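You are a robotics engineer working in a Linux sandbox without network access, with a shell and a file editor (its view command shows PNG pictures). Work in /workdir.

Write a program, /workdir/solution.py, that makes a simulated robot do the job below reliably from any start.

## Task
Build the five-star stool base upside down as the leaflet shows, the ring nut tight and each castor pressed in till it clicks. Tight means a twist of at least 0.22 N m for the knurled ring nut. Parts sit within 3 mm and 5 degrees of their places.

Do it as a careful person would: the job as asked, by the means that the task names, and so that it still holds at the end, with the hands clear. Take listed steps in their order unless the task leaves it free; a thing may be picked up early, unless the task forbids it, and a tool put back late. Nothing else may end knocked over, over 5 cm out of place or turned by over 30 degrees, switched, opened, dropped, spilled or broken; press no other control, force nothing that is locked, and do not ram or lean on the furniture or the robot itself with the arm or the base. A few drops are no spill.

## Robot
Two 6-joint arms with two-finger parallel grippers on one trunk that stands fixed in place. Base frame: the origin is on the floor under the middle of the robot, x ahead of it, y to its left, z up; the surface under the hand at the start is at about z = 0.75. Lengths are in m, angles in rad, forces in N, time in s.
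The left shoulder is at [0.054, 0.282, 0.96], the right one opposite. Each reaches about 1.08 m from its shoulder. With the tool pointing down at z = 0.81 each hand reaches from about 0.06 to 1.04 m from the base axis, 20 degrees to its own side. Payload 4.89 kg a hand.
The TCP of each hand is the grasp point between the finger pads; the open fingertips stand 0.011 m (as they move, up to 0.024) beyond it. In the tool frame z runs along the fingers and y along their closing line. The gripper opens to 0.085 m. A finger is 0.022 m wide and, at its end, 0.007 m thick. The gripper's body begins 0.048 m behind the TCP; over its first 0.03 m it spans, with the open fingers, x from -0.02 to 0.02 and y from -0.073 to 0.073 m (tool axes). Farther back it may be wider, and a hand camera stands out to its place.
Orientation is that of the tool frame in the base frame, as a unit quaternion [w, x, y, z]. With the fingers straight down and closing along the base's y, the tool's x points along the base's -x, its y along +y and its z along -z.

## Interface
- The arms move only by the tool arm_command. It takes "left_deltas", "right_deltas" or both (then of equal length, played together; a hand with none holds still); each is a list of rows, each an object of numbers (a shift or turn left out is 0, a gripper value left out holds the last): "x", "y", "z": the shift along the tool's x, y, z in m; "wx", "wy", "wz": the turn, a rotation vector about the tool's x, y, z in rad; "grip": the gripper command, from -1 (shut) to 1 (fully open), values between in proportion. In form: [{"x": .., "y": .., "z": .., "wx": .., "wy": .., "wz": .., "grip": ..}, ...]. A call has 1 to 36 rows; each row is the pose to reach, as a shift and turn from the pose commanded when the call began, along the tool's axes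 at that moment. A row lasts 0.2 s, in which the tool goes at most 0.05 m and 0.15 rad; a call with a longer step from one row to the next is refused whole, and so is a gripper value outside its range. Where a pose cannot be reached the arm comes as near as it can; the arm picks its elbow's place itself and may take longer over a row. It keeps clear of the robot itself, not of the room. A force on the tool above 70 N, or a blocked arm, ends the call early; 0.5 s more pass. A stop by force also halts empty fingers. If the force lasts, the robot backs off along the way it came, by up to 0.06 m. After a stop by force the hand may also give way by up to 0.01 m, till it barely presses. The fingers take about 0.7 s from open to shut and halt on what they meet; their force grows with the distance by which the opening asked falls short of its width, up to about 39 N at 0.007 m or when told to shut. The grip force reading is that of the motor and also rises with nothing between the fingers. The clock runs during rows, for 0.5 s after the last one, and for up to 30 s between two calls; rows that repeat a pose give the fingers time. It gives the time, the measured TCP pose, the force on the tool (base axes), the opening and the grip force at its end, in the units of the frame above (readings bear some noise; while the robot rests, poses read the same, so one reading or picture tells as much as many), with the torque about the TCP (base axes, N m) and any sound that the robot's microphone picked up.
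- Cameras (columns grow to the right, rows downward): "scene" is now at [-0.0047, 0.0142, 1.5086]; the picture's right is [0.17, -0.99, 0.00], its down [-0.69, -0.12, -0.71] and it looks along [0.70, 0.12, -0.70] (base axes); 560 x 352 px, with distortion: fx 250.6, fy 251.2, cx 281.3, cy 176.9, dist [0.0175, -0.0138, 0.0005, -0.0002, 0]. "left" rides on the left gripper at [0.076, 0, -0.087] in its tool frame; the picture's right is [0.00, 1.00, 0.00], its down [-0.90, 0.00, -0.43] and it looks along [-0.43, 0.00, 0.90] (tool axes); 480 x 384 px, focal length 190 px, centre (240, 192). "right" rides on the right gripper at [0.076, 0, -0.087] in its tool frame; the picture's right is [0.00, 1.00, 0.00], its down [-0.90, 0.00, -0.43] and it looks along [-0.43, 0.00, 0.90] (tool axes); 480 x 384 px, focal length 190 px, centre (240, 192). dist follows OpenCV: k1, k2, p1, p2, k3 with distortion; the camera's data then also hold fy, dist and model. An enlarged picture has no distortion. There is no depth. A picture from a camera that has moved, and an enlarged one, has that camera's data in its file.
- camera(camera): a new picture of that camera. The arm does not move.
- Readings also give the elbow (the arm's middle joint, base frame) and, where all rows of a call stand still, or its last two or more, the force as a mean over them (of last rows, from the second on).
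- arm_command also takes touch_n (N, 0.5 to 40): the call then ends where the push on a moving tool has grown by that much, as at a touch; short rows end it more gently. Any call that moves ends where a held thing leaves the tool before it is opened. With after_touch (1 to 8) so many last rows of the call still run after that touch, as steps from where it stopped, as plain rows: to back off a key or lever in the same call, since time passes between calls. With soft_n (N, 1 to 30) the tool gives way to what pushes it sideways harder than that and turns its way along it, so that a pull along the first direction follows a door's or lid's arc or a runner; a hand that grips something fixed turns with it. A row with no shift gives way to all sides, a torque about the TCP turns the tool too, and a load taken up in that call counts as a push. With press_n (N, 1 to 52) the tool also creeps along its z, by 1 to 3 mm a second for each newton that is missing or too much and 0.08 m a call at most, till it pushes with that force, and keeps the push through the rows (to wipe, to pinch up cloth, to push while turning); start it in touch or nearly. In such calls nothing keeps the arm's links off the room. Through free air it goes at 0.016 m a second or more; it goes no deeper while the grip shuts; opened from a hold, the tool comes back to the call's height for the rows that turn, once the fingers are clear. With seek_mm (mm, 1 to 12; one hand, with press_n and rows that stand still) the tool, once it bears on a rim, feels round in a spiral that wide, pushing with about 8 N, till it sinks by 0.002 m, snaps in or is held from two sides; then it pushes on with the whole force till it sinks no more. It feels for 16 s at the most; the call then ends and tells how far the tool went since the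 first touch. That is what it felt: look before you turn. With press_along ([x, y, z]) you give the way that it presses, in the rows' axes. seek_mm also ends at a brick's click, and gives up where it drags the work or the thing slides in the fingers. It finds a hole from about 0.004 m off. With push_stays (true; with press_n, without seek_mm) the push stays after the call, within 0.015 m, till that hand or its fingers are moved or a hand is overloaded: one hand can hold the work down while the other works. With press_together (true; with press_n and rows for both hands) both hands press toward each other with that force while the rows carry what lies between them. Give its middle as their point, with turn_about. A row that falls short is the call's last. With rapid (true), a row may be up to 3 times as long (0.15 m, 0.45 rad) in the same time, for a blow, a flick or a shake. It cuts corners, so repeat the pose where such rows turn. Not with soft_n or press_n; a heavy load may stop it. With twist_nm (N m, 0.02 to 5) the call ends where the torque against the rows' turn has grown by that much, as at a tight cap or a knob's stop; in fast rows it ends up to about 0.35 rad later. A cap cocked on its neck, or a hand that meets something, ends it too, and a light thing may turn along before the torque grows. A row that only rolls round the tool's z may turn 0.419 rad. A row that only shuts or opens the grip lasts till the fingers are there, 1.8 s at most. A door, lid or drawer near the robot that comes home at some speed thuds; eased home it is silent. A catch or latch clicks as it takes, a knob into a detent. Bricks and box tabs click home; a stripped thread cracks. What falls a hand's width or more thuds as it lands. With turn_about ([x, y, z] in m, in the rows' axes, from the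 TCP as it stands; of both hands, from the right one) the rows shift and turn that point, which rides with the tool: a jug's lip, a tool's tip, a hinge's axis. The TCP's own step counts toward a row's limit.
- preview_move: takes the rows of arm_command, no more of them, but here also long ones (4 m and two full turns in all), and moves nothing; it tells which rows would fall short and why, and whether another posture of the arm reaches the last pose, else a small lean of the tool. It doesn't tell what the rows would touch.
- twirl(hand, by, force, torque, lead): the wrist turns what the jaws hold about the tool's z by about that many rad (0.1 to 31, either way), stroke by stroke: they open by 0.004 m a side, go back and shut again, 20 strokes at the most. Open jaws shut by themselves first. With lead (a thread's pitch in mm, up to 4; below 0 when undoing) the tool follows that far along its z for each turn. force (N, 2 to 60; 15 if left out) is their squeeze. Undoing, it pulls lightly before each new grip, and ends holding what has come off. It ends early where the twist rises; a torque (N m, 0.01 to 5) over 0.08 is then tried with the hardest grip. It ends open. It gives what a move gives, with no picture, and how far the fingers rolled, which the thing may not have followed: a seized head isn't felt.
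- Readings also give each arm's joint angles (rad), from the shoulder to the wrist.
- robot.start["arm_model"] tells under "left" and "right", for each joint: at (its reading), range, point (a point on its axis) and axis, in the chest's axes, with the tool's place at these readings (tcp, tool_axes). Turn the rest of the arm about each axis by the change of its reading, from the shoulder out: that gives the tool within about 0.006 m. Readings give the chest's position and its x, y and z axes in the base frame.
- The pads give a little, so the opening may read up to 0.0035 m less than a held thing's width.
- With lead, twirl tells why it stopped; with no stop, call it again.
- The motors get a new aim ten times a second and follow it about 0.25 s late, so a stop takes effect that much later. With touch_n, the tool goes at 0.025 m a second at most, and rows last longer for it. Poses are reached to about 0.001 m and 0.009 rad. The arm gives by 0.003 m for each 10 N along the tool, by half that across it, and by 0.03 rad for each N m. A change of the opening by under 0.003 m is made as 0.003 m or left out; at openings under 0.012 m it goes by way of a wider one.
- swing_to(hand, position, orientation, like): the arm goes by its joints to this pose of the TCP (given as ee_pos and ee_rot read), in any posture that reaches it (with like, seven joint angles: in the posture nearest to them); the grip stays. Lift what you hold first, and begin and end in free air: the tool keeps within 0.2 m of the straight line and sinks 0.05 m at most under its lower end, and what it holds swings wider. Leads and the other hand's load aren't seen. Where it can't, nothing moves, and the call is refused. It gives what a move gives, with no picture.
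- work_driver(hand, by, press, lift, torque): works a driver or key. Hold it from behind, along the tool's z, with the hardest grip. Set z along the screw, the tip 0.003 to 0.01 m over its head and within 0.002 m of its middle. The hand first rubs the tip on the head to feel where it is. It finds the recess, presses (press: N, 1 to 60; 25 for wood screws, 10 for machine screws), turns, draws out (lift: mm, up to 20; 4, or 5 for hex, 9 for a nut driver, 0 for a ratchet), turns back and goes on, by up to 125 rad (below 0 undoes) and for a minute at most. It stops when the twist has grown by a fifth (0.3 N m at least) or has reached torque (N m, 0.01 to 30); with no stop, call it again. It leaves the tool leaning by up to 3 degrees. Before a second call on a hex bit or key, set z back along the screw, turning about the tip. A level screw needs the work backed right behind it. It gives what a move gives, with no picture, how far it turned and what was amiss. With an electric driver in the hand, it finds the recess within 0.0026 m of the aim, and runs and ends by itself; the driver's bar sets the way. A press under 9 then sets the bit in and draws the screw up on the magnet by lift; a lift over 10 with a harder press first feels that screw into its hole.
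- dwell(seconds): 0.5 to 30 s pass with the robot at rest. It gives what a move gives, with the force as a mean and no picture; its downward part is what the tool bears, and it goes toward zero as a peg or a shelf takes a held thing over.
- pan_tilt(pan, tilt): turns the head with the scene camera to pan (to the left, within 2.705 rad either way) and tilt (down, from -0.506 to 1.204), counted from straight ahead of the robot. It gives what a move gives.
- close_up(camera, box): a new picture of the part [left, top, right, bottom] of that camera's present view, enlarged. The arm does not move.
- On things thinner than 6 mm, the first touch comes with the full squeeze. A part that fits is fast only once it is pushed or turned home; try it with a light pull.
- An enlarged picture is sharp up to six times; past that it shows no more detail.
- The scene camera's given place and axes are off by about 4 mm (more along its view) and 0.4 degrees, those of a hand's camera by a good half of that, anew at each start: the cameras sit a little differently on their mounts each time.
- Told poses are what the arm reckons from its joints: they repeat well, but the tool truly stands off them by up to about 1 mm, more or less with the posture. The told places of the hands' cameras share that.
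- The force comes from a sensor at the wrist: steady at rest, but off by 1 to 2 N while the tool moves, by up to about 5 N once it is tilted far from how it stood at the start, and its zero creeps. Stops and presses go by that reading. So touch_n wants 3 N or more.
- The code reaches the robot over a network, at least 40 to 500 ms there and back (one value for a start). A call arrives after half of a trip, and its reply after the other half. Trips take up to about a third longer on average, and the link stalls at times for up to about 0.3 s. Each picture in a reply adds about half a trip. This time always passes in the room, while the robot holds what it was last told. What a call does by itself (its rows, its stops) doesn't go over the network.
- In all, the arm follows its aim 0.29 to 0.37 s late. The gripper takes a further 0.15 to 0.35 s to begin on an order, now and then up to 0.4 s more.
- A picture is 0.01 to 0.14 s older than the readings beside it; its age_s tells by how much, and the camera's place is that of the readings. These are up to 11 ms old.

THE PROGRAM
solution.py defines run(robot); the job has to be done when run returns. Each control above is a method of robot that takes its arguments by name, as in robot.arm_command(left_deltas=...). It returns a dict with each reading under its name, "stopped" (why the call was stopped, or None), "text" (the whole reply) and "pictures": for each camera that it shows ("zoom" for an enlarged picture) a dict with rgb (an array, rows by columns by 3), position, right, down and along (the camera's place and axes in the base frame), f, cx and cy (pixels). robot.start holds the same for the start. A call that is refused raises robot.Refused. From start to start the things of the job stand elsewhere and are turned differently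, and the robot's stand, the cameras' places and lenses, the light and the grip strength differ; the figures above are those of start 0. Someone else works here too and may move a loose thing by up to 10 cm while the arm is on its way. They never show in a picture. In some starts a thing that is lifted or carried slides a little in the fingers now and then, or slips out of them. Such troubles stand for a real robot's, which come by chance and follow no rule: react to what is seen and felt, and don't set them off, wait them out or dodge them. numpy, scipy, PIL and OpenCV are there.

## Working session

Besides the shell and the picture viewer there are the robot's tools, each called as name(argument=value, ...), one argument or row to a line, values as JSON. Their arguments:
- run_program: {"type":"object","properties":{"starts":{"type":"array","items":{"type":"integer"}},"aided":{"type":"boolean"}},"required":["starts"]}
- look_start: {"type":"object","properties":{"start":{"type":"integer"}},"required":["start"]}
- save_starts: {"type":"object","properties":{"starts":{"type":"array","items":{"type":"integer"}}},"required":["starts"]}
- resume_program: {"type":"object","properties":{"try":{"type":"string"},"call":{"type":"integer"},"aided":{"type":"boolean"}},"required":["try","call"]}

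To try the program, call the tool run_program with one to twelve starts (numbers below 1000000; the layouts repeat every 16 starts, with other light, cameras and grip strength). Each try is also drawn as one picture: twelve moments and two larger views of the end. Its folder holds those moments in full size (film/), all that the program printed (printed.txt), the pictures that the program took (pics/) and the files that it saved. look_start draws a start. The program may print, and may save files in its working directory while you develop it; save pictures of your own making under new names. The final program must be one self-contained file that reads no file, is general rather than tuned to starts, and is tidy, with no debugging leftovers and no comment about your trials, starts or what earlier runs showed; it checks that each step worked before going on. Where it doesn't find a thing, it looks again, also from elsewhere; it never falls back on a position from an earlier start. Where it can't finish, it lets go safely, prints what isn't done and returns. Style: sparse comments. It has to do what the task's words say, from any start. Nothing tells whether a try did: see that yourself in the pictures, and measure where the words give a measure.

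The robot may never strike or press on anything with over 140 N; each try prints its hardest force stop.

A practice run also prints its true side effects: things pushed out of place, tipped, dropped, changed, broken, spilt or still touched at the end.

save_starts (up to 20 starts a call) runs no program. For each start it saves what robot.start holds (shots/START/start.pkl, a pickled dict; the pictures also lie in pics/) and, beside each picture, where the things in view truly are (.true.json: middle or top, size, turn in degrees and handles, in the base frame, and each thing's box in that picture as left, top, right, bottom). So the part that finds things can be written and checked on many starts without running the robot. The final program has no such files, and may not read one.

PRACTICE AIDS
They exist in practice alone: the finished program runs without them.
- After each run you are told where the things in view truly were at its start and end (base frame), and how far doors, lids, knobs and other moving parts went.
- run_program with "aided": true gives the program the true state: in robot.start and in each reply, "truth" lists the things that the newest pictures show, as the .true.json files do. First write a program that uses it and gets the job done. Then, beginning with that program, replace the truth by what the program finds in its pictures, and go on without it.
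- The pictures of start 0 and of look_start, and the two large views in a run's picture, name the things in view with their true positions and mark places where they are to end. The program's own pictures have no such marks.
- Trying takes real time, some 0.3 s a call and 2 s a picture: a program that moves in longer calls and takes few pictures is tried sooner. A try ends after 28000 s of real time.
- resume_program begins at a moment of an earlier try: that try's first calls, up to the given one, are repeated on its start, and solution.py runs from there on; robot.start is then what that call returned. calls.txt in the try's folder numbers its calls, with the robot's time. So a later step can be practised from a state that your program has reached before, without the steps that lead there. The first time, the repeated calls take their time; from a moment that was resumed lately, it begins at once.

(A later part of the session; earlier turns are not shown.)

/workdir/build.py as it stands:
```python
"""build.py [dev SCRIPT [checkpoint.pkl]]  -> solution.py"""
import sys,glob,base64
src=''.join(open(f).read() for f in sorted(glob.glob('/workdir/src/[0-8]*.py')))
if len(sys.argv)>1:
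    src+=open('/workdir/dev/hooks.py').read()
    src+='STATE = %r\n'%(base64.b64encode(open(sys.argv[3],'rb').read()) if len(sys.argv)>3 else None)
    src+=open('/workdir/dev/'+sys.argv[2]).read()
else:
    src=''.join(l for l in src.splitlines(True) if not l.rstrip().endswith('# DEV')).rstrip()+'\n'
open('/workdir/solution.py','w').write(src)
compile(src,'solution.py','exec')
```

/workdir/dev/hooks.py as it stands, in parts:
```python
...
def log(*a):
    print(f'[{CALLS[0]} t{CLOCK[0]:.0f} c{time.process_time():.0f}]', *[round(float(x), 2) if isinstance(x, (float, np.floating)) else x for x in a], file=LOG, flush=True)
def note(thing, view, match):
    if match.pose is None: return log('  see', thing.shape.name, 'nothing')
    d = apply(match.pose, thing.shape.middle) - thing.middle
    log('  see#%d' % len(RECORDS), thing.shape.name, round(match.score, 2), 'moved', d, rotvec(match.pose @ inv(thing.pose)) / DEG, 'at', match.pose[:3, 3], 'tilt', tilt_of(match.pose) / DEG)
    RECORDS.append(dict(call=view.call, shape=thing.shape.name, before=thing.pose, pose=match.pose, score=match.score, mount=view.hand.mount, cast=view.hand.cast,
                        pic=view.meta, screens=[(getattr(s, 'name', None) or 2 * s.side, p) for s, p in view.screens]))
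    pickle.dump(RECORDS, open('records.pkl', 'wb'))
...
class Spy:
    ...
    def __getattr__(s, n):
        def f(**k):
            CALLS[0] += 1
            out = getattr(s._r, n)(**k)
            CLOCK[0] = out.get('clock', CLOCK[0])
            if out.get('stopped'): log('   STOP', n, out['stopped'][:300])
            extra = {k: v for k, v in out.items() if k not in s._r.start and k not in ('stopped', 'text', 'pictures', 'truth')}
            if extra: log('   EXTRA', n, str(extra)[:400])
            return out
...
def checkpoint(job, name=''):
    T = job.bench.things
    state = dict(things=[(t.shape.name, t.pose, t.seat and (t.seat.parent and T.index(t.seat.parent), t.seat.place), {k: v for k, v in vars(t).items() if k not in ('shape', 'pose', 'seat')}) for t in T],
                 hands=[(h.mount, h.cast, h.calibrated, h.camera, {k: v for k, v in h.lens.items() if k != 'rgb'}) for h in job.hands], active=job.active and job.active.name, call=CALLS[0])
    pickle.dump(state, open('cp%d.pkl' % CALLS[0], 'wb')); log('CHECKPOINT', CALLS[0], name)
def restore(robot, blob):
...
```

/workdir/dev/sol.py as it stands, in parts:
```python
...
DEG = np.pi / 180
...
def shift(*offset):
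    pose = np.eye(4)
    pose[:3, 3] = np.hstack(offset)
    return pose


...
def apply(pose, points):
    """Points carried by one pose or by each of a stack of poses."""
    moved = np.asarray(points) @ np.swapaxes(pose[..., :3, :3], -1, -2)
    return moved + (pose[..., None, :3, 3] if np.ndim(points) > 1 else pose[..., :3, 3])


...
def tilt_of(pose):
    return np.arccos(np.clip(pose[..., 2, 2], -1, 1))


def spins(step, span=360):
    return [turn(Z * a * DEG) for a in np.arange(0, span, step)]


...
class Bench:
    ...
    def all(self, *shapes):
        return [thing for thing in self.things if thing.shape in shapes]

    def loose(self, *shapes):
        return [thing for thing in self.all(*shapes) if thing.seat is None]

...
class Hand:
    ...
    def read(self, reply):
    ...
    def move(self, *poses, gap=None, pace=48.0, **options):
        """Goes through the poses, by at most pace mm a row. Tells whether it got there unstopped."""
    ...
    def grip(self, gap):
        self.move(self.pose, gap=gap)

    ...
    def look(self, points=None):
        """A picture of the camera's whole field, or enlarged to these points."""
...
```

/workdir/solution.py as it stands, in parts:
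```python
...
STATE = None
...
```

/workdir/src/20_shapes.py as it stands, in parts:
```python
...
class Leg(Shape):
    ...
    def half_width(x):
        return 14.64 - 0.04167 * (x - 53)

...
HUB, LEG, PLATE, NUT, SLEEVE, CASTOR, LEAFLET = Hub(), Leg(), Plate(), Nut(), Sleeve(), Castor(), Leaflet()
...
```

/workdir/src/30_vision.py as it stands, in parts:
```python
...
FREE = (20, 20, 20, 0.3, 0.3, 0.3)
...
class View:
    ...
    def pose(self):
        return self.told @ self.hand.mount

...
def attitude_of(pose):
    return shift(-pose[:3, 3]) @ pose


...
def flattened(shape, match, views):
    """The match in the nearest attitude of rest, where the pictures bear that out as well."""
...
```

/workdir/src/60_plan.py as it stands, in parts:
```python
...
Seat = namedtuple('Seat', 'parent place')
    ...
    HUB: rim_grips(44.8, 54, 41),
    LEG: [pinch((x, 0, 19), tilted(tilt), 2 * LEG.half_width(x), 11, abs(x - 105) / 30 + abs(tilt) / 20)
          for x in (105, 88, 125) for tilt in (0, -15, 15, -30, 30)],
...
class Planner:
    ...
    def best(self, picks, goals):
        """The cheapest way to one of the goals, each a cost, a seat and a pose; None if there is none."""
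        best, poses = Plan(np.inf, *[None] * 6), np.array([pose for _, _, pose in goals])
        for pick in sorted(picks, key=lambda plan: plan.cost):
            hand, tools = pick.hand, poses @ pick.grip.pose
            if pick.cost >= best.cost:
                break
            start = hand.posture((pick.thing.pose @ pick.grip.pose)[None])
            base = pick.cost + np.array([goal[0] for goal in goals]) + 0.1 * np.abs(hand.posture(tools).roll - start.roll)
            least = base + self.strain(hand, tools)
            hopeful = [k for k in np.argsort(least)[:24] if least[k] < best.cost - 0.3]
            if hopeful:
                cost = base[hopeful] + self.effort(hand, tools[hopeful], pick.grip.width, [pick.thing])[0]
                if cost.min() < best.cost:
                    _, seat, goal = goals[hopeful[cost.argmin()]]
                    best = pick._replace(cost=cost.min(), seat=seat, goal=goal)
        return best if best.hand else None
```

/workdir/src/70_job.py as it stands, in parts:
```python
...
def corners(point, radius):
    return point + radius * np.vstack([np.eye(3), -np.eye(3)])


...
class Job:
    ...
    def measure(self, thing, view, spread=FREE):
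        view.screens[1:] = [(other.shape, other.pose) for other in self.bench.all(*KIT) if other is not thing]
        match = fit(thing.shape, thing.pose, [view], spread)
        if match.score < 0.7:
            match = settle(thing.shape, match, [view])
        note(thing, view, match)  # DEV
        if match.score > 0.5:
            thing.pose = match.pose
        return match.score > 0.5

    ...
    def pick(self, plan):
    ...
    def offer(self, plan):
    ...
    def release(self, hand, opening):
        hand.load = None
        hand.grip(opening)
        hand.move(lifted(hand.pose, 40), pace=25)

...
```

```bash
cd /workdir; cat runs/007_start0/log.txt; ls runs/007_start0
```

```text
[1 t3 c0]    EXTRA arm_command {'left_mean force': [-0.19, 0.1, -0.37], 'right_mean force': [-0.01, -0.1, -0.14], "left joints allow a turn about the tool's z of": [2.618, -3.316]}
[2 t3 c0]    EXTRA camera {'taken': ''}
[3 t3 c0]    EXTRA close_up {'2.57 times; it has an f, cx and cy of its own': ''}
[4 t3 c1]    EXTRA close_up {'2.59 times; it has an f, cx and cy of its own': ''}
[5 t3 c1]    EXTRA close_up {'3.52 times; it has an f, cx and cy of its own': ''}
[6 t3 c1]    EXTRA close_up {'3.54 times; it has an f, cx and cy of its own': ''}
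[7 t8 c1]    EXTRA arm_command {'left_mean force': [0.49, 0.12, -0.09], 'right_mean force': [-0.27, 0.28, 0.19], "right joints allow a turn about the tool's z of": [2.793, -3.142]}
[8 t8 c1]    EXTRA camera {'taken': ''}
[9 t8 c1]    EXTRA close_up {'2.58 times; it has an f, cx and cy of its own': ''}
[10 t8 c1]    EXTRA close_up {'2.59 times; it has an f, cx and cy of its own': ''}
[11 t8 c1]    EXTRA close_up {'3.53 times; it has an f, cx and cy of its own': ''}
[12 t8 c1]    EXTRA close_up {'3.54 times; it has an f, cx and cy of its own': ''}
[12 t8 c3]   cand leg board [770. 525. 750.] 0 0.93
[12 t8 c5]   cand castor board [ 751. -159.  750.] 0 0.61
[12 t8 c5]   cand leaflet [1083.  268.  767.] 0 0.97
[12 t8 c8]   cand hub [816. 167. 789.] 0 0.97
[12 t8 c12]   cand leg [607. 524. 790.] 3 0.92
[12 t8 c12]   cand leg [828. 524. 790.] 0 0.89
[12 t8 c12]   cand leg [717. 524. 790.] 0 0.84
[12 t8 c12]   cand leg [773. 524. 790.] 0 0.85
[12 t8 c12]   cand leg [663. 524. 790.] 5 0.93
[12 t8 c13]   cand retaining plate [920. 569. 770.] 0 0.97
[12 t8 c13]   cand ring nut [968. 379. 759.] 0 0.94
[12 t8 c18]   cand castor [ 593. -144.  785.] 90 0.91
[12 t8 c18]   cand castor [ 668. -156.  811.] 5 0.86
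[12 t8 c18]   cand castor [ 880. -234.  811.] 4 0.8
[12 t8 c18]   cand castor [ 805. -261.  782.] 90 0.79
[12 t8 c18]   cand castor [1019. -103.  773.] 90 0.62
[12 t8 c21]   cand sleeve [716. -87. 773.] 18 0.98
[12 t8 c21]   cand sleeve [ 579. -250.  773.] 0 0.97
[12 t8 c21]   cand sleeve [764. -88. 773.] 16 0.98
[12 t8 c21]   cand sleeve [794.  -8. 765.] 0 0.89
[12 t8 c21]   cand sleeve [ 895. -109.  774.] 0 0.83
[12 t8 c21] CHECKPOINT 12 
[13 t35 c21]    EXTRA arm_command {'left_mean force': [0.12, 0.14, -0.04], 'right_mean force': [-0.21, -0.53, -0.03], "right joints allow a turn about the tool's z of": [3.84, -2.094]}
[14 t39 c21]    EXTRA arm_command {'left hand out of reach, approached as far as the arm can': 'row 12 (row 12: joint 3 at its end (1 is at the shoulder); short by 0.009 m and 0.017 rad)', "left joints allow a turn about the tool's z of": [3.142, -2.967]}
[15 t39 c21]    EXTRA close_up {'3.21 times; it has an f, cx and cy of its own': ''}
[16 t44 c21]    EXTRA arm_command {'left_mean force': [0.51, 0.33, 0.02], 'right_mean force': [-0.12, -0.04, -0.14], "left joints allow a turn about the tool's z of": [4.712, -1.222]}
[17 t44 c21]    EXTRA close_up {'2.83 times; it has an f, cx and cy of its own': ''}
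[18 t51 c21]    EXTRA arm_command {'left_mean force': [0.35, 0.03, -0.35], 'right_mean force': [-0.28, -0.07, -0.13], "left joints allow a turn about the tool's z of": [1.571, -4.538]}
[19 t51 c21]    EXTRA close_up {'2.82 times; it has an f, cx and cy of its own': ''}
[20 t56 c21]    EXTRA arm_command {'left_mean force': [0.28, 0.26, -0.42], 'right_mean force': [-0.25, -0.07, -0.14], "left joints allow a turn about the tool's z of": [3.142, -2.793]}
[21 t56 c21]    EXTRA close_up {'3.08 times; it has an f, cx and cy of its own': ''}
[21 t56 c21] mount left [0.83 0.13 0.61] [-0.14 -0.24  0.52] 0.96 [819.23 164.41 750.64]
[21 t56 c21] CHECKPOINT 21 
[22 t60 c21]    EXTRA arm_command {'left_mean force': [0.18, 0.0, 0.27], 'right_mean force': [-0.07, -0.16, 0.01], "left joints allow a turn about the tool's z of": [3.316, -2.793]}
[23 t60 c21]    EXTRA close_up {'2.36 times; it has an f, cx and cy of its own': ''}
[23 t60 c21]   see#0 hub 0.96 moved [ 0.08 -0.32 -0.92] [-0.1   0.28 -0.  ] at [819.14 164.02 749.72] tilt 0.29
[24 t61 c21]    EXTRA arm_command {"left joints allow a turn about the tool's z of": [3.316, -2.793]}
[25 t64 c21]    EXTRA arm_command {"left joints allow a turn about the tool's z of": [3.142, -2.793]}
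[26 t66 c21]    EXTRA arm_command {'left_mean force': [0.22, 0.28, 0.0], 'right_mean force': [-0.2, -0.3, -0.36], "left joints allow a turn about the tool's z of": [3.142, -2.793]}
[26 t66 c21]   grip 44.9 44.8 [-0.2  0.1 -0.1] 38.6
[27 t67 c21]    EXTRA arm_command {"left joints allow a turn about the tool's z of": [3.142, -2.793]}
[27 t67 c21]   lifted 44.9 [-0.7 -0.3 -7.1]
[28 t70 c21]    EXTRA arm_command {"left joints allow a turn about the tool's z of": [3.142, -2.793]}
[29 t71 c21]    STOP arm_command stopped in row 1 (left hand): the force on the tool changed by as much as was asked; the commanded pose now lies on the row's line, as far along as the tool got
[29 t71 c21]    EXTRA arm_command {"left joints allow a turn about the tool's z of": [3.142, -2.793], 'stopped in row 1 (left hand)': "the force on the tool changed by as much as was asked; the commanded pose now lies on the row's line, as far along as the tool got"}
[29 t71 c21] hub [716.25 182.6  748.53] [-0.6 -0.5 -5.1]
[30 t73 c21]    EXTRA arm_command {'left_mean force': [-0.11, -0.34, -1.4], 'right_mean force': [-0.25, -0.07, 0.24], "left joints allow a turn about the tool's z of": [3.142, -2.793]}
[31 t74 c21]    EXTRA arm_command {"left joints allow a turn about the tool's z of": [3.142, -2.793]}
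[31 t74 c21] CHECKPOINT 31 
[32 t80 c22]    EXTRA arm_command {'left_mean force': [-0.34, -0.34, -0.45], 'right_mean force': [-0.32, -0.19, -0.18], "left joints allow a turn about the tool's z of": [1.047, -4.887]}
[33 t80 c22]    EXTRA close_up {'1.33 times; it has an f, cx and cy of its own': ''}
[33 t80 c22]   see#1 leg 0.91 moved [ 2.47  0.92 -3.55] [-0.09 -0.41 -0.67] at [832.36 642.53 758.55] tilt 0.42
[34 t81 c22]    EXTRA arm_command {"left joints allow a turn about the tool's z of": [1.047, -4.887]}
[35 t84 c22]    EXTRA arm_command {"left joints allow a turn about the tool's z of": [1.047, -4.887]}
[36 t86 c22]    EXTRA arm_command {'left_mean force': [-0.41, -0.04, 0.61], 'right_mean force': [-0.2, -0.18, -0.37], "left joints allow a turn about the tool's z of": [1.047, -4.887]}
[36 t86 c22]   grip 28.3 24.95 [-1.  -0.1  1.3] 38.3
[37 t88 c22]    EXTRA arm_command {"left joints allow a turn about the tool's z of": [1.047, -4.887]}
[37 t88 c22]   lifted 28.3 [ 0.9  0.  -3.1]
[38 t92 c22]    EXTRA arm_command {"left joints allow a turn about the tool's z of": [3.142, -2.793]}
[39 t92 c22]    EXTRA close_up {'1.00 times; it has an f, cx and cy of its own': ''}
[39 t92 c22]   see#2 leg 0.87 moved [-0.45  1.09  0.  ] [ 1.73 -0.07  0.74] at [713.89 183.29 795.72] tilt 1.51
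[39 t92 c22]   see#3 hub 0.96 moved [ 1.9   0.89 -0.49] [0.   0.   0.06] at [716.9  183.96 749.51] tilt 0.0
[39 t92 c22]   off [-3.01 -0.67 46.21] [ 1.5  -0.07  0.57]
[40 t94 c22]    EXTRA arm_command {"left joints allow a turn about the tool's z of": [3.142, -2.793]}
[41 t94 c22]    EXTRA close_up {'1.00 times; it has an f, cx and cy of its own': ''}
[41 t94 c22]   see#4 leg 0.86 moved [-0.46 -0.36  0.69] [-0.7   0.02 -0.06] at [716.7  183.95 790.52] tilt 0.49
[41 t94 c22]   see#5 hub 0.96 moved [-0.13 -0.03  0.02] [ 0.    0.   -0.02] at [716.77 183.93 749.53] tilt 0.0
[41 t94 c22]   off [-0.07  0.03 40.99] [-0.46 -0.17 -0.04]
[42 t96 c22]    EXTRA arm_command {"left joints allow a turn about the tool's z of": [3.142, -2.793]}
[43 t98 c22]    EXTRA arm_command {"left joints allow a turn about the tool's z of": [3.142, -2.793]}
[43 t98 c22] leg [0.01 0.19 0.51] [-0.9  0.3  4.2] [0.1, -0.03, 0.03]
[44 t100 c22]    EXTRA arm_command {'left_mean force': [0.67, 0.01, 0.07], 'right_mean force': [-0.19, 0.01, -0.28], "left joints allow a turn about the tool's z of": [3.142, -2.793]}
[45 t102 c22]    EXTRA arm_command {"left joints allow a turn about the tool's z of": [3.142, -2.793]}
[45 t102 c22] CHECKPOINT 45 
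[46 t107 c22]    EXTRA arm_command {'left_mean force': [0.79, -0.07, -0.55], 'right_mean force': [-0.28, -0.05, -0.14], "left joints allow a turn about the tool's z of": [1.047, -4.887]}
[47 t107 c22]    EXTRA close_up {'1.31 times; it has an f, cx and cy of its own': ''}
[47 t107 c22]   see#6 leg 0.79 moved [ 2.16  0.33 -0.92] [-3.48 -7.08 -0.73] at [780.48 640.24 754.61] tilt 7.89
[48 t108 c22]    EXTRA arm_command {"left joints allow a turn about the tool's z of": [1.047, -4.887]}
[49 t111 c22]    EXTRA arm_command {"left joints allow a turn about the tool's z of": [1.047, -4.887]}
[50 t113 c22]    EXTRA arm_command {'left_mean force': [0.06, 0.37, 1.44], 'right_mean force': [0.18, 0.08, -0.19], "left joints allow a turn about the tool's z of": [1.047, -4.887]}
[50 t113 c22]   grip 28.3 24.95 [ 0.4 -0.1  2.2] 38.8
[51 t115 c22]    EXTRA arm_command {"left joints allow a turn about the tool's z of": [1.047, -4.887]}
[51 t115 c22]   lifted 28.3 [ 0.4  0.5 -2.6]
[52 t122 c22]    EXTRA arm_command {"left joints allow a turn about the tool's z of": [4.189, -1.745]}
[53 t122 c22]    EXTRA close_up {'1.00 times; it has an f, cx and cy of its own': ''}
[53 t122 c22]   see#7 leg 0.89 moved [ 0.83  0.62 -2.62] [-3.31  0.73 -1.29] at [715.04 183.82 799.65] tilt 3.55
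[53 t122 c22]   see#8 hub 0.94 moved [-1.53  0.2   0.12] [-0.  -0.  -0.1] at [715.23 184.13 749.65] tilt 0.0
[53 t122 c22]   off [-0.36  0.09 50.  ] [-0.35  3.54 -1.05]
[54 t123 c22]    EXTRA arm_command {"left joints allow a turn about the tool's z of": [4.363, -1.745]}
[55 t123 c22]    EXTRA close_up {'1.00 times; it has an f, cx and cy of its own': ''}
[55 t123 c22]   see#9 leg 0.84 moved [ 0.49 -0.79  0.04] [ 0.13  0.05 -0.01] at [715.68 183.99 789.64] tilt 0.55
[55 t123 c22]   see#10 hub 0.94 moved [ 0.13 -0.03 -0.27] [-0.   -0.    0.04] at [715.36 184.1  749.38] tilt 0.0
[55 t123 c22]   off [-0.01 -0.34 40.26] [ 0.13 -0.53 -0.04]
[56 t125 c22]    EXTRA arm_command {"left joints allow a turn about the tool's z of": [4.363, -1.745]}
[57 t126 c22]    EXTRA arm_command {"left joints allow a turn about the tool's z of": [4.363, -1.745]}
[58 t128 c22]    EXTRA arm_command {"left joints allow a turn about the tool's z of": [4.363, -1.745]}
[58 t128 c22] leg [-0.54 -0.27 -0.09] [-1.3 -0.8  3.5] [0.05, -0.15, 0.02]
[59 t131 c22]    EXTRA arm_command {'left_mean force': [-0.33, -0.17, -0.92], 'right_mean force': [-0.35, 0.02, -0.15], "left joints allow a turn about the tool's z of": [4.363, -1.745]}
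[60 t132 c22]    EXTRA arm_command {"left joints allow a turn about the tool's z of": [4.363, -1.745]}
[60 t132 c22] CHECKPOINT 60 
[61 t139 c22]    EXTRA arm_command {'left_mean force': [-0.1, -0.37, -0.55], 'right_mean force': [-0.05, -0.25, -0.29], "left joints allow a turn about the tool's z of": [1.047, -4.887]}
[62 t139 c22]    EXTRA close_up {'1.30 times; it has an f, cx and cy of its own': ''}
[62 t139 c22]   see#11 leg 0.88 moved [ 1.25  0.61 -3.96] [ 0.08  0.18 -0.57] at [719.94 642.62 758.62] tilt 0.2
[63 t141 c22]    EXTRA arm_command {"left joints allow a turn about the tool's z of": [1.047, -4.887]}
[64 t143 c22]    EXTRA arm_command {"left joints allow a turn about the tool's z of": [1.047, -4.887]}
[65 t145 c22]    EXTRA arm_command {'left_mean force': [0.25, 0.04, 0.1], 'right_mean force': [-0.18, -0.15, -0.15], "left joints allow a turn about the tool's z of": [1.047, -4.887]}
[65 t145 c22]   grip 28.3 24.95 [ 0.4  0.3 -0.5] 38.9
[66 t146 c22]    EXTRA arm_command {"left joints allow a turn about the tool's z of": [1.047, -4.887]}
[66 t146 c22]   lifted 28.3 [-0.2 -0.2 -3. ]
[67 t154 c23]    EXTRA arm_command {"left joints allow a turn about the tool's z of": [5.236, -0.698]}
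[68 t156 c23]    EXTRA arm_command {"left joints allow a turn about the tool's z of": [5.585, -0.349]}
[69 t156 c23]    EXTRA close_up {'1.00 times; it has an f, cx and cy of its own': ''}
[69 t156 c23]   see#12 leg 0.91 moved [-0.18  0.71 -0.58] [ 0.66 -0.    0.34] at [715.22 185.37 794.06] tilt 0.61
[69 t156 c23]   see#13 hub 0.95 moved [-1.14 -1.15 -0.01] [0.   0.   0.45] at [714.21 182.95 749.37] tilt 0.0
[69 t156 c23]   off [ 0.58 -2.55 44.69] [-0.39 -0.46 -0.34]
[70 t158 c23]    EXTRA arm_command {"left joints allow a turn about the tool's z of": [5.585, -0.349]}
[71 t158 c23]    EXTRA close_up {'1.00 times; it has an f, cx and cy of its own': ''}
[71 t158 c23]   see#14 leg 0.91 moved [ 0.03 -0.13 -0.43] [-0.1   0.1  -0.08] at [714.1  182.77 790.36] tilt 0.17
[71 t158 c23]   see#15 hub 0.97 moved [ 0.1 -0.3 -0.3] [0.   0.   0.01] at [714.31 182.65 749.07] tilt 0.0
[71 t158 c23]   off [ 0.24  0.02 41.29] [ 0.01 -0.17  0.07]
[72 t159 c23]    EXTRA arm_command {"left joints allow a turn about the tool's z of": [5.585, -0.349]}
[73 t162 c23]    STOP arm_command stopped in row 1 (left hand): the force on the tool changed by as much as was asked; the commanded pose now lies on the row's line, as far along as the tool got
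[73 t162 c23]    EXTRA arm_command {"left joints allow a turn about the tool's z of": [5.585, -0.349], 'stopped in row 1 (left hand)': "the force on the tool changed by as much as was asked; the commanded pose now lies on the row's line, as far along as the tool got"}
[73 t162 c23] leg [-0.26 -0.64  0.62] [0.4 0.1 0.7] [0.06, 0.15, 0.02]
[74 t164 c23]    EXTRA arm_command {'left_mean force': [0.39, 0.29, 0.36], 'right_mean force': [-0.01, -0.01, -0.46], "left joints allow a turn about the tool's z of": [5.585, -0.349]}
[75 t165 c23]    EXTRA arm_command {"left joints allow a turn about the tool's z of": [5.585, -0.349]}
[75 t165 c23] CHECKPOINT 75 
[76 t173 c23]    EXTRA arm_command {"left joints allow a turn about the tool's z of": [1.396, -4.538]}
[77 t176 c23]    EXTRA arm_command {'left_mean force': [0.41, -0.08, -0.35], 'right_mean force': [0.03, -0.38, -0.11], "left joints allow a turn about the tool's z of": [0.873, -5.061]}
[78 t176 c23]    EXTRA close_up {'1.32 times; it has an f, cx and cy of its own': ''}
[78 t176 c23]   see#16 leg 0.89 moved [-0.1   0.45 -4.08] [-0.11  2.77 -0.6 ] at [608.64 642.63 758.27] tilt 0.51
[79 t177 c23]    EXTRA arm_command {"left joints allow a turn about the tool's z of": [0.873, -5.061]}
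[80 t180 c23]    EXTRA arm_command {"left joints allow a turn about the tool's z of": [0.873, -5.061]}
[81 t182 c23]    EXTRA arm_command {'left_mean force': [0.41, -0.7, 0.31], 'right_mean force': [-0.27, 0.1, -0.08], "left joints allow a turn about the tool's z of": [0.873, -5.061]}
[81 t182 c23]   grip 28.3 24.95 [ 0.2 -0.8  0.1] 38.6
[82 t183 c23]    EXTRA arm_command {"left joints allow a turn about the tool's z of": [0.873, -5.061]}
[82 t183 c23]   lifted 28.3 [-0.2  0.  -2.5]
[83 t187 c23]    EXTRA arm_command {"left joints allow a turn about the tool's z of": [0.698, -5.236]}
[84 t187 c23]    EXTRA close_up {'1.00 times; it has an f, cx and cy of its own': ''}
[84 t187 c23]   see#17 leg 0.91 moved [-0.08 -0.27 -0.05] [-0.16  0.05  0.06] at [714.84 182.23 794.58] tilt 0.16
[84 t187 c23]   see#18 hub 0.94 moved [ 1.3  -1.01  0.46] [ 0.    0.   -0.16] at [715.61 181.63 749.53] tilt 0.0
[84 t187 c23]   off [ 0.27 -0.94 45.05] [-0.05  0.15  0.25]
[85 t189 c23]    EXTRA arm_command {"left joints allow a turn about the tool's z of": [0.698, -5.236]}
[86 t189 c23]    EXTRA close_up {'1.00 times; it has an f, cx and cy of its own': ''}
[86 t189 c23]   see#19 leg 0.91 moved [-0.06 -0.05  0.07] [-0.07 -0.13 -0.01] at [715.95 182.53 790.98] tilt 0.23
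[86 t189 c23]   see#20 hub 0.93 moved [-0.2   0.04 -0.18] [0.   0.   0.14] at [715.41 181.67 749.34] tilt 0.0
[86 t189 c23]   off [-0.95 -0.37 41.63] [0.08 0.21 0.09]
[87 t190 c23]    EXTRA arm_command {"left joints allow a turn about the tool's z of": [0.698, -5.236]}
[88 t191 c23]    EXTRA arm_command {"left joints allow a turn about the tool's z of": [0.698, -5.236]}
[89 t192 c23]    EXTRA arm_command {"left joints allow a turn about the tool's z of": [0.698, -5.236]}
[90 t195 c23]    EXTRA arm_command {"left joints allow a turn about the tool's z of": [0.698, -5.236]}
[90 t195 c23] leg [-0.4   0.42  0.47] [-0.3  0.6  3.2] [-0.09, 0.13, 0.01]
[91 t197 c23]    EXTRA arm_command {'left_mean force': [0.76, 0.11, -1.04], 'right_mean force': [-0.13, 0.07, -0.1], "left joints allow a turn about the tool's z of": [0.698, -5.236]}
[92 t198 c23]    EXTRA arm_command {"left joints allow a turn about the tool's z of": [0.698, -5.236]}
[92 t198 c23] CHECKPOINT 92 
[93 t202 c23]    EXTRA arm_command {'left_mean force': [0.4, -0.02, -0.6], 'right_mean force': [0.04, -0.11, -0.23], "left joints allow a turn about the tool's z of": [1.047, -5.061]}
[94 t202 c23]    EXTRA close_up {'1.35 times; it has an f, cx and cy of its own': ''}
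[94 t202 c23]   see#21 leg 0.95 moved [ 0.26  0.79 -3.97] [-0.12  4.16 -0.53] at [664.91 642.86 758.06] tilt 0.95
[95 t204 c23]    EXTRA arm_command {"left joints allow a turn about the tool's z of": [1.047, -5.061]}
[96 t206 c23]    EXTRA arm_command {"left joints allow a turn about the tool's z of": [1.047, -5.061]}
[97 t208 c23]    EXTRA arm_command {'left_mean force': [0.57, -0.81, -0.82], 'right_mean force': [-0.19, -0.14, -0.22], "left joints allow a turn about the tool's z of": [1.047, -5.061]}
[97 t208 c23]   grip 28.3 24.95 [ 0.7 -0.2 -1.1] 38.6
[98 t209 c23]    EXTRA arm_command {"left joints allow a turn about the tool's z of": [1.047, -5.061]}
[98 t209 c23]   lifted 28.3 [-0.2 -0.7 -3.1]
[99 t213 c23]    EXTRA arm_command {"left joints allow a turn about the tool's z of": [2.094, -4.014]}
[100 t213 c23]    EXTRA close_up {'1.00 times; it has an f, cx and cy of its own': ''}
[100 t213 c23]   see#22 leg 0.85 moved [ 0.3   0.4  -0.72] [ 0.07  0.25 -0.35] at [715.73 182.19 794.34] tilt 0.32
[100 t213 c23]   see#23 hub 0.87 moved [1.62 0.82 0.2 ] [-0.   -0.    0.59] at [717.03 182.49 749.54] tilt 0.0
[100 t213 c23]   off [-0.14 -1.33 44.8 ] [-0.31  0.08 -1.23]
[101 t215 c23]    EXTRA arm_command {"left joints allow a turn about the tool's z of": [2.094, -4.014]}
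[102 t215 c23]    EXTRA close_up {'1.00 times; it has an f, cx and cy of its own': ''}
[102 t215 c23]   see#24 leg 0.83 moved [ 0.05 -0.21  0.23] [ 0.18 -0.16  0.06] at [716.36 182.05 790.84] tilt 0.38
[102 t215 c23]   see#25 hub 0.88 moved [-0.03  0.01 -0.04] [-0.   -0.    0.05] at [717.   182.49 749.5 ] tilt 0.0
[102 t215 c23]   off [ 0.21 -0.75 41.34] [0.31 0.21 0.27]
[103 t217 c23]    EXTRA arm_command {"left joints allow a turn about the tool's z of": [2.094, -4.014]}
[104 t219 c23]    STOP arm_command stopped in row 1 (left hand): the force on the tool changed by as much as was asked; the commanded pose now lies on the row's line, as far along as the tool got
[104 t219 c23]    EXTRA arm_command {"left joints allow a turn about the tool's z of": [2.094, -4.014], 'stopped in row 1 (left hand)': "the force on the tool changed by as much as was asked; the commanded pose now lies on the row's line, as far along as the tool got"}
[104 t219 c23] leg [ 0.46  0.43 14.67] [ 0.2 -0.8 -2.5] [-0.04, -0.04, -0.01]
[105 t219 c23]    EXTRA camera {'taken': ''}
calls.txt
cp12.pkl
cp21.pkl
cp31.pkl
cp45.pkl
cp60.pkl
cp75.pkl
cp92.pkl
film
film.png
log.txt
pics
printed.txt
records.pkl
solution.py
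```

View /workdir/runs/007_start0/film.png

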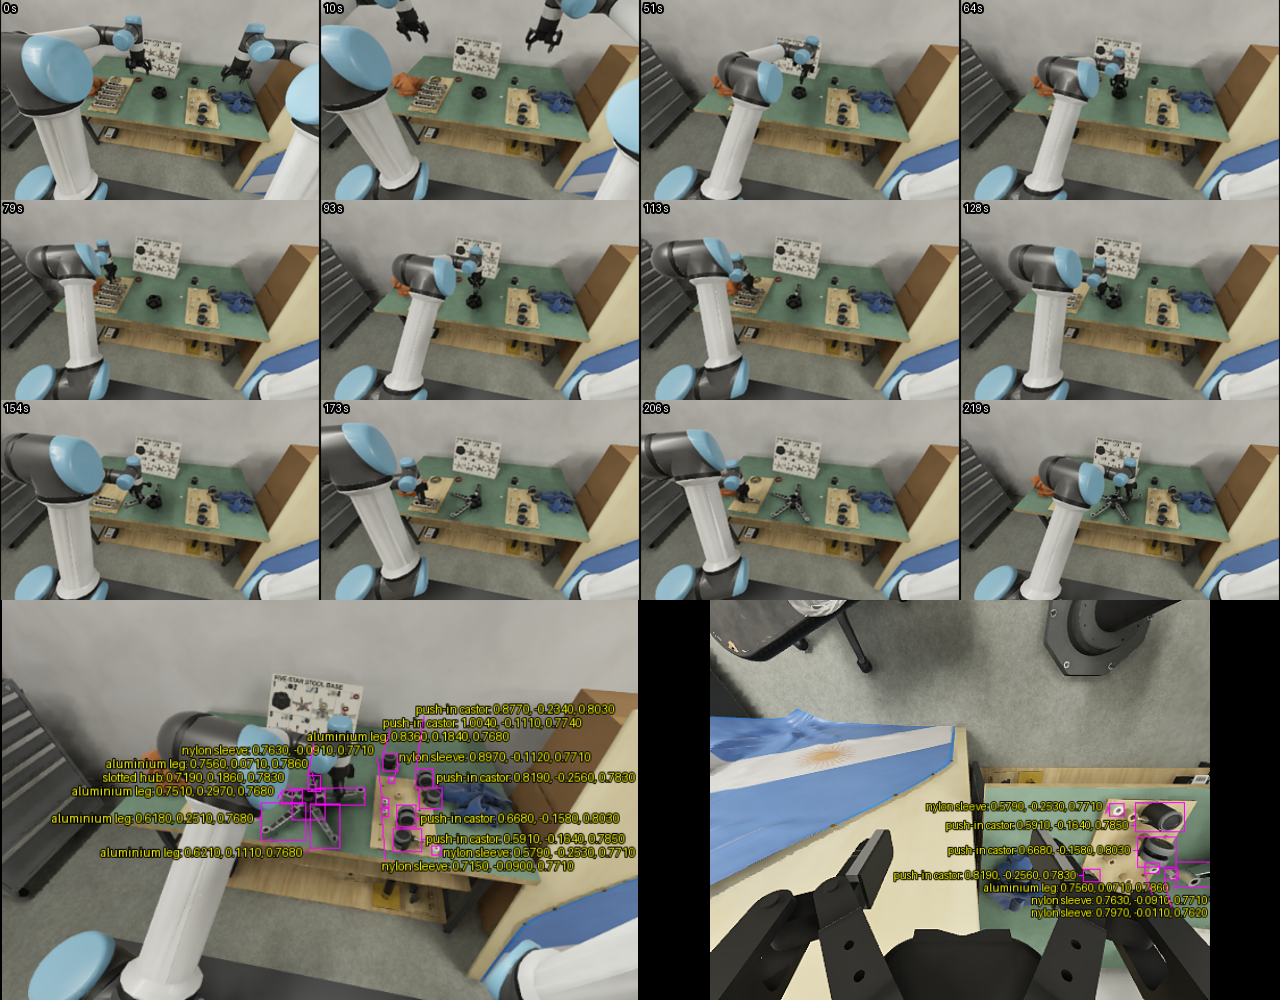

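```bash
cd /workdir; python3 - <<'E'
p='dev/hooks.py';s=open(p).read()
s=s.replace("k not in ('stopped', 'text', 'pictures', 'truth')}","k not in ('stopped', 'text', 'pictures', 'truth', 'taken') and not any(w in k for w in ('mean force', 'joints allow', 'of its own', 'stopped in row', '_ee_', 'contact_force', 'wrist_torque', 'finger_gap', 'grasp_force', 'joint angles', 'elbow', 'chest', 'head pan', 'clock'))}")
s=s.replace("out['stopped'][:300])","out['stopped'].replace('the force on the tool changed by as much as was asked', 'TOUCH').split('; the commanded pose now')[0][:400])")
open(p,'w').write(s)
p='src/60_plan.py';s=open(p).read()
s=s.replace("2 * LEG.half_width(x), 11","28.3, 11")
open(p,'w').write(s)
p='src/70_job.py';s=open(p).read()
s=s.replace("""        note(thing, view, match)  # DEV""","""        if thing is not view.hand.load and spread is FREE:
            match = flattened(thing.shape, match, [view])
        note(thing, view, match)  # DEV""")
open(p,'w').write(s)
E
cat > dev/p2.py <<'E'
def run(robot):
    robot = Spy(robot); job = restore(robot, STATE); b = job.bench; L = job.left
    hub, = b.all(HUB); legs = [t for t in b.all(LEG) if t.seat]
    def down(plan, goal, n=8, past=3):
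        L.move(shift(Z * -past) @ goal @ inv(L.hold), touch_n=n); log(plan.thing.shape.name, apply(inv(goal), plan.thing.pose[:3, 3]), L.force, L.reply['left_wrist_torque'])
    sl = max(b.all(SLEEVE), key=lambda t: t.pose[1, 3])
    seat = Seat(legs[0], shift(193, 0, 13.8))
    plan = job.plan([sl], [(0, seat, legs[0].pose @ seat.place @ s) for s in spins(15)])
    job.pick(plan); goal = job.offer(plan); down(plan, goal, 5)
    job.release(L, plan.opening); job.measure(sl, L.look(corners(sl.middle, 30))); sl.seat = seat
    L.grip(0); top = shift(goal[:3, 3] + Z * (23.5 + 24)) @ attitude_of(L.pose)
    L.move(shift(Z * 12) @ top)
    for dz in (6, 4, 2, 0, -2, -5):
        L.move(shift(Z * dz) @ top); log('push', L.pose[2, 3] - top[2, 3], L.force)
    job.release(L, 0); L.grip(60); job.measure(sl, L.look(corners(sl.middle, 30))); checkpoint(job)
    seat = Seat(hub, spins(72)[4])
    plan = job.plan(b.loose(LEG), [(0, seat, hub.pose @ seat.place)])
    job.pick(plan); goal = job.offer(plan); down(plan, goal)
    job.release(L, plan.opening); plan.thing.seat = seat; checkpoint(job)
    for shape, z in (PLATE, 36), (NUT, 52):
        seat = Seat(hub, shift(Z * z))
        plan = job.plan(b.loose(shape), [(0, seat, hub.pose @ seat.place @ s) for s in spins(15)], False)
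        log('tilt', 180 - tilt_of(plan.grip.pose) / DEG)
        job.pick(plan); goal = job.offer(plan); down(plan, goal, 5)
        job.release(L, plan.opening); plan.thing.seat = seat
        job.measure(plan.thing, L.look(corners(plan.thing.middle, 60))); checkpoint(job)
E
python3 build.py dev p2.py runs/007_start0/cp92.pkl; sed -n '90,94p' runs/007_start0/calls.txt | cut -c1-200
```

```text
90 195.1 s arm_command
91 197.0 s arm_command
92 198.3 s arm_command
93 202.0 s arm_command
94 202.2 s close_up
```

resume_program(
  try="007_start0",
  call=92,
)

```text
start 0: the program crashed; ended at 198 s after 0 calls; force stops 0; side effects: none; picture: runs/008_start0/film.png
truly, at the start (base frame, m): slotted hub middle [0.823, 0.167, 0.783], turned -49.0 degrees; aluminium leg middle [0.607, 0.524, 0.777], turned -90.0 degrees; nylon sleeve middle [0.579, -0.253, 0.771], turned -141.0 degrees; aluminium leg middle [0.663, 0.524, 0.777], turned -90.0 degrees; nylon sleeve middle [0.763, -0.091, 0.771], turned -55.0 degrees; aluminium leg middle [0.719, 0.524, 0.777], turned -90.0 degrees; nylon sleeve middle [0.715, -0.09, 0.771], turned -56.0 degrees; aluminium leg middle [0.775, 0.524, 0.777], turned -90.0 degrees; nylon sleeve middle [0.796, -0.011, 0.762], turned 110.0 degrees; aluminium leg middle [0.831, 0.524, 0.777], turned -90.0 degrees; nylon sleeve middle [0.897, -0.112, 0.771], turned -69.0 degrees; retaining plate middle [0.922, 0.57, 0.767], turned -90.0 degrees; push-in castor middle [0.591, -0.164, 0.785], turned 168.0 degrees; push-in castor middle [0.668, -0.158, 0.803], turned -91.0 degrees; push-in castor middle [0.819, -0.256, 0.783], turned -62.0 degrees; push-in castor middle [1.004, -0.111, 0.774], turned 104.0 degrees
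truly, at the end (base frame, m): slotted hub middle [0.719, 0.185, 0.783], turned -53.0 degrees; aluminium leg middle [0.621, 0.111, 0.768], turned -143.0 degrees; nylon sleeve middle [0.579, -0.253, 0.771], turned -141.0 degrees; aluminium leg middle [0.663, 0.524, 0.777], turned -90.0 degrees; nylon sleeve middle [0.763, -0.091, 0.771], turned -55.0 degrees; aluminium leg middle [0.618, 0.251, 0.768], turned 145.0 degrees; nylon sleeve middle [0.715, -0.09, 0.771], turned -56.0 degrees; aluminium leg middle [0.751, 0.297, 0.768], turned 73.0 degrees; nylon sleeve middle [0.796, -0.011, 0.762], turned 110.0 degrees; aluminium leg middle [0.836, 0.184, 0.768], turned 0.0 degrees; nylon sleeve middle [0.897, -0.112, 0.771], turned -69.0 degrees; retaining plate middle [0.922, 0.57, 0.767], turned -90.0 degrees; push-in castor middle [0.591, -0.164, 0.785], turned 168.0 degrees; push-in castor middle [0.668, -0.158, 0.803], turned -91.0 degrees; push-in castor middle [0.819, -0.256, 0.783], turned -62.0 degrees; push-in castor middle [1.004, -0.111, 0.774], turned 104.0 degrees
Traceback (most recent call last):
  File "solution.py", line 1154, in run
    job.pick(plan); goal = job.offer(plan); down(plan, goal, 5)
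    ~~~~~~~~^^^^^^
  File "solution.py", line 1056, in pick
    hand, thing, grip = plan.hand, plan.thing, plan.grip
                        ^^^^^^^^^
AttributeError: 'NoneType' object has no attribute 'hand'
```

```bash
cd /workdir; python3 - <<'E'
p='src/60_plan.py';s=open(p).read()
s=s.replace("np.array([pose for _, _, pose in goals])","np.array([shift(Z * 10 * bool(seat)) @ pose for _, seat, pose in goals])")
open(p,'w').write(s)
E
wc -l src/*; python3 build.py dev p2.py runs/007_start0/cp92.pkl
```

```text
   80 src/10_geom.py
  249 src/20_shapes.py
  286 src/30_vision.py
  104 src/40_bench.py
  133 src/50_arm.py
  123 src/60_plan.py
  122 src/70_job.py
 1097 total
```

resume_program(
  try="007_start0",
  call=92,
)

```text
start 0: the program ran to its end; ended at 314 s after 75 calls; force stops 0; side effects: none; picture: runs/009_start0/film.png
truly, at the start (base frame, m): slotted hub middle [0.823, 0.167, 0.783], turned -49.0 degrees; aluminium leg middle [0.607, 0.524, 0.777], turned -90.0 degrees; nylon sleeve middle [0.579, -0.253, 0.771], turned -141.0 degrees; aluminium leg middle [0.663, 0.524, 0.777], turned -90.0 degrees; nylon sleeve middle [0.763, -0.091, 0.771], turned -55.0 degrees; aluminium leg middle [0.719, 0.524, 0.777], turned -90.0 degrees; nylon sleeve middle [0.715, -0.09, 0.771], turned -56.0 degrees; aluminium leg middle [0.775, 0.524, 0.777], turned -90.0 degrees; nylon sleeve middle [0.796, -0.011, 0.762], turned 110.0 degrees; aluminium leg middle [0.831, 0.524, 0.777], turned -90.0 degrees; nylon sleeve middle [0.897, -0.112, 0.771], turned -69.0 degrees; retaining plate middle [0.922, 0.57, 0.767], turned -90.0 degrees; push-in castor middle [0.591, -0.164, 0.785], turned 168.0 degrees; push-in castor middle [0.668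, -0.158, 0.803], turned -91.0 degrees; push-in castor middle [0.819, -0.256, 0.783], turned -62.0 degrees; push-in castor middle [1.004, -0.111, 0.774], turned 104.0 degrees
truly, at the end (base frame, m): slotted hub middle [0.719, 0.186, 0.783], turned -53.0 degrees; aluminium leg middle [0.621, 0.111, 0.768], turned -143.0 degrees; nylon sleeve middle [0.579, -0.253, 0.771], turned -141.0 degrees; aluminium leg middle [0.756, 0.069, 0.783], turned -71.0 degrees; nylon sleeve middle [0.763, -0.091, 0.771], turned -55.0 degrees; aluminium leg middle [0.618, 0.251, 0.768], turned 145.0 degrees; nylon sleeve middle [0.715, -0.09, 0.771], turned -56.0 degrees; aluminium leg middle [0.751, 0.297, 0.768], turned 73.0 degrees; nylon sleeve middle [0.561, 0.066, 0.776], turned 98.0 degrees; aluminium leg middle [0.836, 0.184, 0.768], turned 0.0 degrees; nylon sleeve middle [0.897, -0.112, 0.771], turned -69.0 degrees; retaining plate middle [0.715, 0.185, 0.812], turned -115.0 degrees; push-in castor middle [0.591, -0.164, 0.785], turned 168.0 degrees; push-in castor middle [0.668, -0.158, 0.803], turned -91.0 degrees; push-in castor middle [0.819, -0.256, 0.783], turned -62.0 degrees; push-in castor middle [1.004, -0.111, 0.774], turned 104.0 degrees
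```

```bash
cd /workdir; cat $(ls -d runs/* | tail -1)/log.txt
```

```text
[94 t201 c1]   see#0 sleeve 0.96 moved [ 0.89 -2.67 -1.59] [ 0. -0.  0.] at [795.36 -10.78 748.6 ] tilt 0.0
[97 t207 c1]   grip 22.4 23 [ 0.7  0.2 -0.8] 38.8
[98 t209 c1]   lifted 22.4 [ 0.7 -0.5 -1.4]
[100 t212 c1]   see#1 sleeve 0.86 moved [-1.2  -0.19  0.27] [-0.23  0.09 -1.62] at [558.42  66.11 793.5 ] tilt 0.57
[100 t212 c1]   see#2 leg 0.91 moved [ 0.02 -1.33  1.07] [ 0.    0.   -0.75] at [716.9  178.99 750.89] tilt 0.26
[100 t212 c1]   off [-1.66 -0.38 29.42] [-0.56  0.2  -0.  ]
[103 t214 c1]   see#3 sleeve 0.88 moved [0.49 0.74 0.25] [-0.17  0.07  1.82] at [560.41  66.58 789.14] tilt 0.35
[103 t214 c1]   see#4 leg 0.92 moved [ 0.12  0.24 -0.31] [0.   0.   0.35] at [716.6  179.81 750.57] tilt 0.26
[103 t214 c1]   off [-0.19  0.49 25.36] [ 0.   -0.09 -0.  ]
[105 t218 c1]    STOP arm_command stopped in row 1 (left hand): TOUCH
[105 t218 c1] sleeve [-0.06  0.45  3.86] [ 0.3 -1.4 -0.2] [0.18, 0.01, 0.03]
[108 t221 c1]   see#5 sleeve 0.84 moved [-0.89 -0.71 -1.05] [-3.13  8.03 -0.12] at [557.64  64.97 766.75] tilt 8.34
[111 t225 c1] push 6.52 [-0.6  0.2 -0.2]
[112 t226 c1] push 3.02 [-0.2 -0.3 -1. ]
[113 t228 c1] push 2.22 [-0.1 -0.7 -0.2]
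[114 t229 c1] push 0.12 [-0.3 -0.4 -0.3]
[115 t230 c1] push 0.02 [-0.9 -0.2  4.3]
[116 t231 c1] push -0.18 [-3.6  1.7 15.9]
[120 t235 c1]   see#6 sleeve 0.97 moved [-0.    0.57 -4.07] [ 3.29 -7.67 -0.09] at [559.64  66.4  762.52] tilt 0.0
[120 t235 c1] CHECKPOINT 120 
[122 t240 c1]   see#7 leg 0.94 moved [ 0.01  0.54 -3.8 ] [-0.03  5.1  -0.44] at [664.02 642.66 758.39] tilt 0.0
[125 t246 c1]   grip 28.3 28.3 [-0.9 -0.4 -0.1] 38.6
[126 t247 c1]   lifted 28.3 [ 0.4  0.3 -3. ]
[128 t252 c1]   see#8 leg 0.79 moved [-0.39  0.05  1.2 ] [-2.06 -0.07 -0.44] at [714.03 180.82 792.96] tilt 2.19
[128 t252 c1]   see#9 hub 0.9 moved [1.46 0.72 0.34] [-0.   -0.    0.62] at [716.87 182.39 749.68] tilt 0.0
[128 t252 c1]   off [ 0.56 -3.2  43.28] [-0.85 -2.02 -1.27]
[130 t253 c1]   see#10 leg 0.85 moved [0.22 0.11 1.28] [-0.38 -0.13  0.17] at [717.72 181.9  791.25] tilt 0.46
[130 t253 c1]   see#11 hub 0.85 moved [ 0.24 -0.04 -0.22] [-0.  0.  0.] at [717.11 182.35 749.46] tilt 0.0
[130 t253 c1]   off [ 0.62  0.44 41.79] [ 0.34 -0.32 -0.12]
[133 t257 c1]    STOP arm_command stopped in row 1 (left hand): TOUCH
[133 t257 c1] leg [-0.06 -0.42 34.35] [-0.3  0.3 -3.1] [-0.02, -0.05, 0.01]
[135 t260 c1] CHECKPOINT 135 
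[135 t260 c2] tilt 0.0
[137 t265 c2]   see#12 retaining plate 0.94 moved [ 2.62  0.8  -1.79] [ 0.  0. -0.] at [922.22 569.45 758.63] tilt 0.0
[140 t271 c2]   grip 56.0 55.4 [ 0.3  0.1 -0.5] 38.8
[141 t272 c2]   lifted 56.0 [ 0.3 -1.  -3.1]
[143 t276 c2]   see#13 retaining plate 0.89 moved [-0.31  0.35 -2.42] [-2.63 -1.56  0.01] at [717.27 182.23 824.11] tilt 3.08
[143 t276 c2]   see#14 hub 0.83 moved [-1.56  0.97  0.63] [ 0.   -0.   -1.38] at [715.54 183.32 750.09] tilt 0.0
[143 t276 c2]   off [ 2.04 -0.12 38.03] [-1.77 -2.52 -0.  ]
[145 t278 c2]   see#15 retaining plate 0.92 moved [-0.07  0.04  0.13] [-4.52 -3.16 -0.02] at [716.02 182.48 819.83] tilt 5.29
[145 t278 c2]   see#16 hub 0.87 moved [-0.33 -0.03  0.04] [-0.    0.    0.88] at [715.21 183.29 750.13] tilt 0.0
[145 t278 c2]   off [ 1.1  -0.31 33.71] [-2.11 -4.85  0.  ]
[147 t281 c2]    STOP arm_command stopped in row 1 (left hand): TOUCH
[147 t281 c2] retaining plate [-0.6  -0.15 24.88] [-0.4 -0.7 -2.3] [0.1, -0.02, -0.01]
[150 t284 c3]   see#17 retaining plate 0.84 moved [-0.13  2.46 -7.38] [-18.09  -4.72   4.12] at [715.41 182.83 804.15] tilt 18.64
[150 t284 c3] CHECKPOINT 150 
[150 t284 c4] tilt 20.0
[152 t292 c4]   see#18 ring nut 0.96 moved [ 3.6  -0.26 -0.76] [ 0.   -0.    0.85] at [971.54 378.66 750.17] tilt 0.0
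[155 t299 c4]   grip 56.8 56.5 [ 0.1  0.9 -0.5] 38.2
[156 t300 c4]   lifted 56.8 [ 0.   0.1 -0.9]
[158 t304 c4]   see#19 ring nut 0.91 moved [-0.03 -0.35 -0.04] [-0.6  -0.06  0.  ] at [714.69 183.44 827.04] tilt 0.61
[158 t304 c4]   see#20 hub 0.85 moved [ 0.77 -0.51  0.1 ] [-0.   -0.    0.03] at [715.99 182.78 750.22] tilt 0.0
[158 t304 c4]   off [-1.39 -0.43 24.82] [-0.45 -0.42 -0.  ]
[160 t305 c4]   see#21 ring nut 0.91 moved [ 0.05 -0.02 -0.6 ] [-0.81  0.21 -0.  ] at [716.   182.16 824.52] tilt 1.28
[160 t305 c4]   see#22 hub 0.86 moved [-0.06 -0.21 -0.06] [-0.   -0.   -0.08] at [715.93 182.56 750.16] tilt 0.0
[160 t305 c4]   off [ 0.33 -0.24 22.37] [-0.95 -0.86 -0.  ]
[164 t310 c4]    STOP arm_command stopped in row 1 (left hand): TOUCH
[164 t310 c4] ring nut [-0.23  0.11 20.61] [ 1.2 -1.1  0.8] [-0.04, 0.0, 0.0]
[167 t313 c5]   see#23 ring nut 0.94 moved [-3.79 11.62 -5.26] [-18.61  -5.62   1.05] at [712.84 191.88 817.94] tilt 19.02
[167 t313 c5] CHECKPOINT 167 
```

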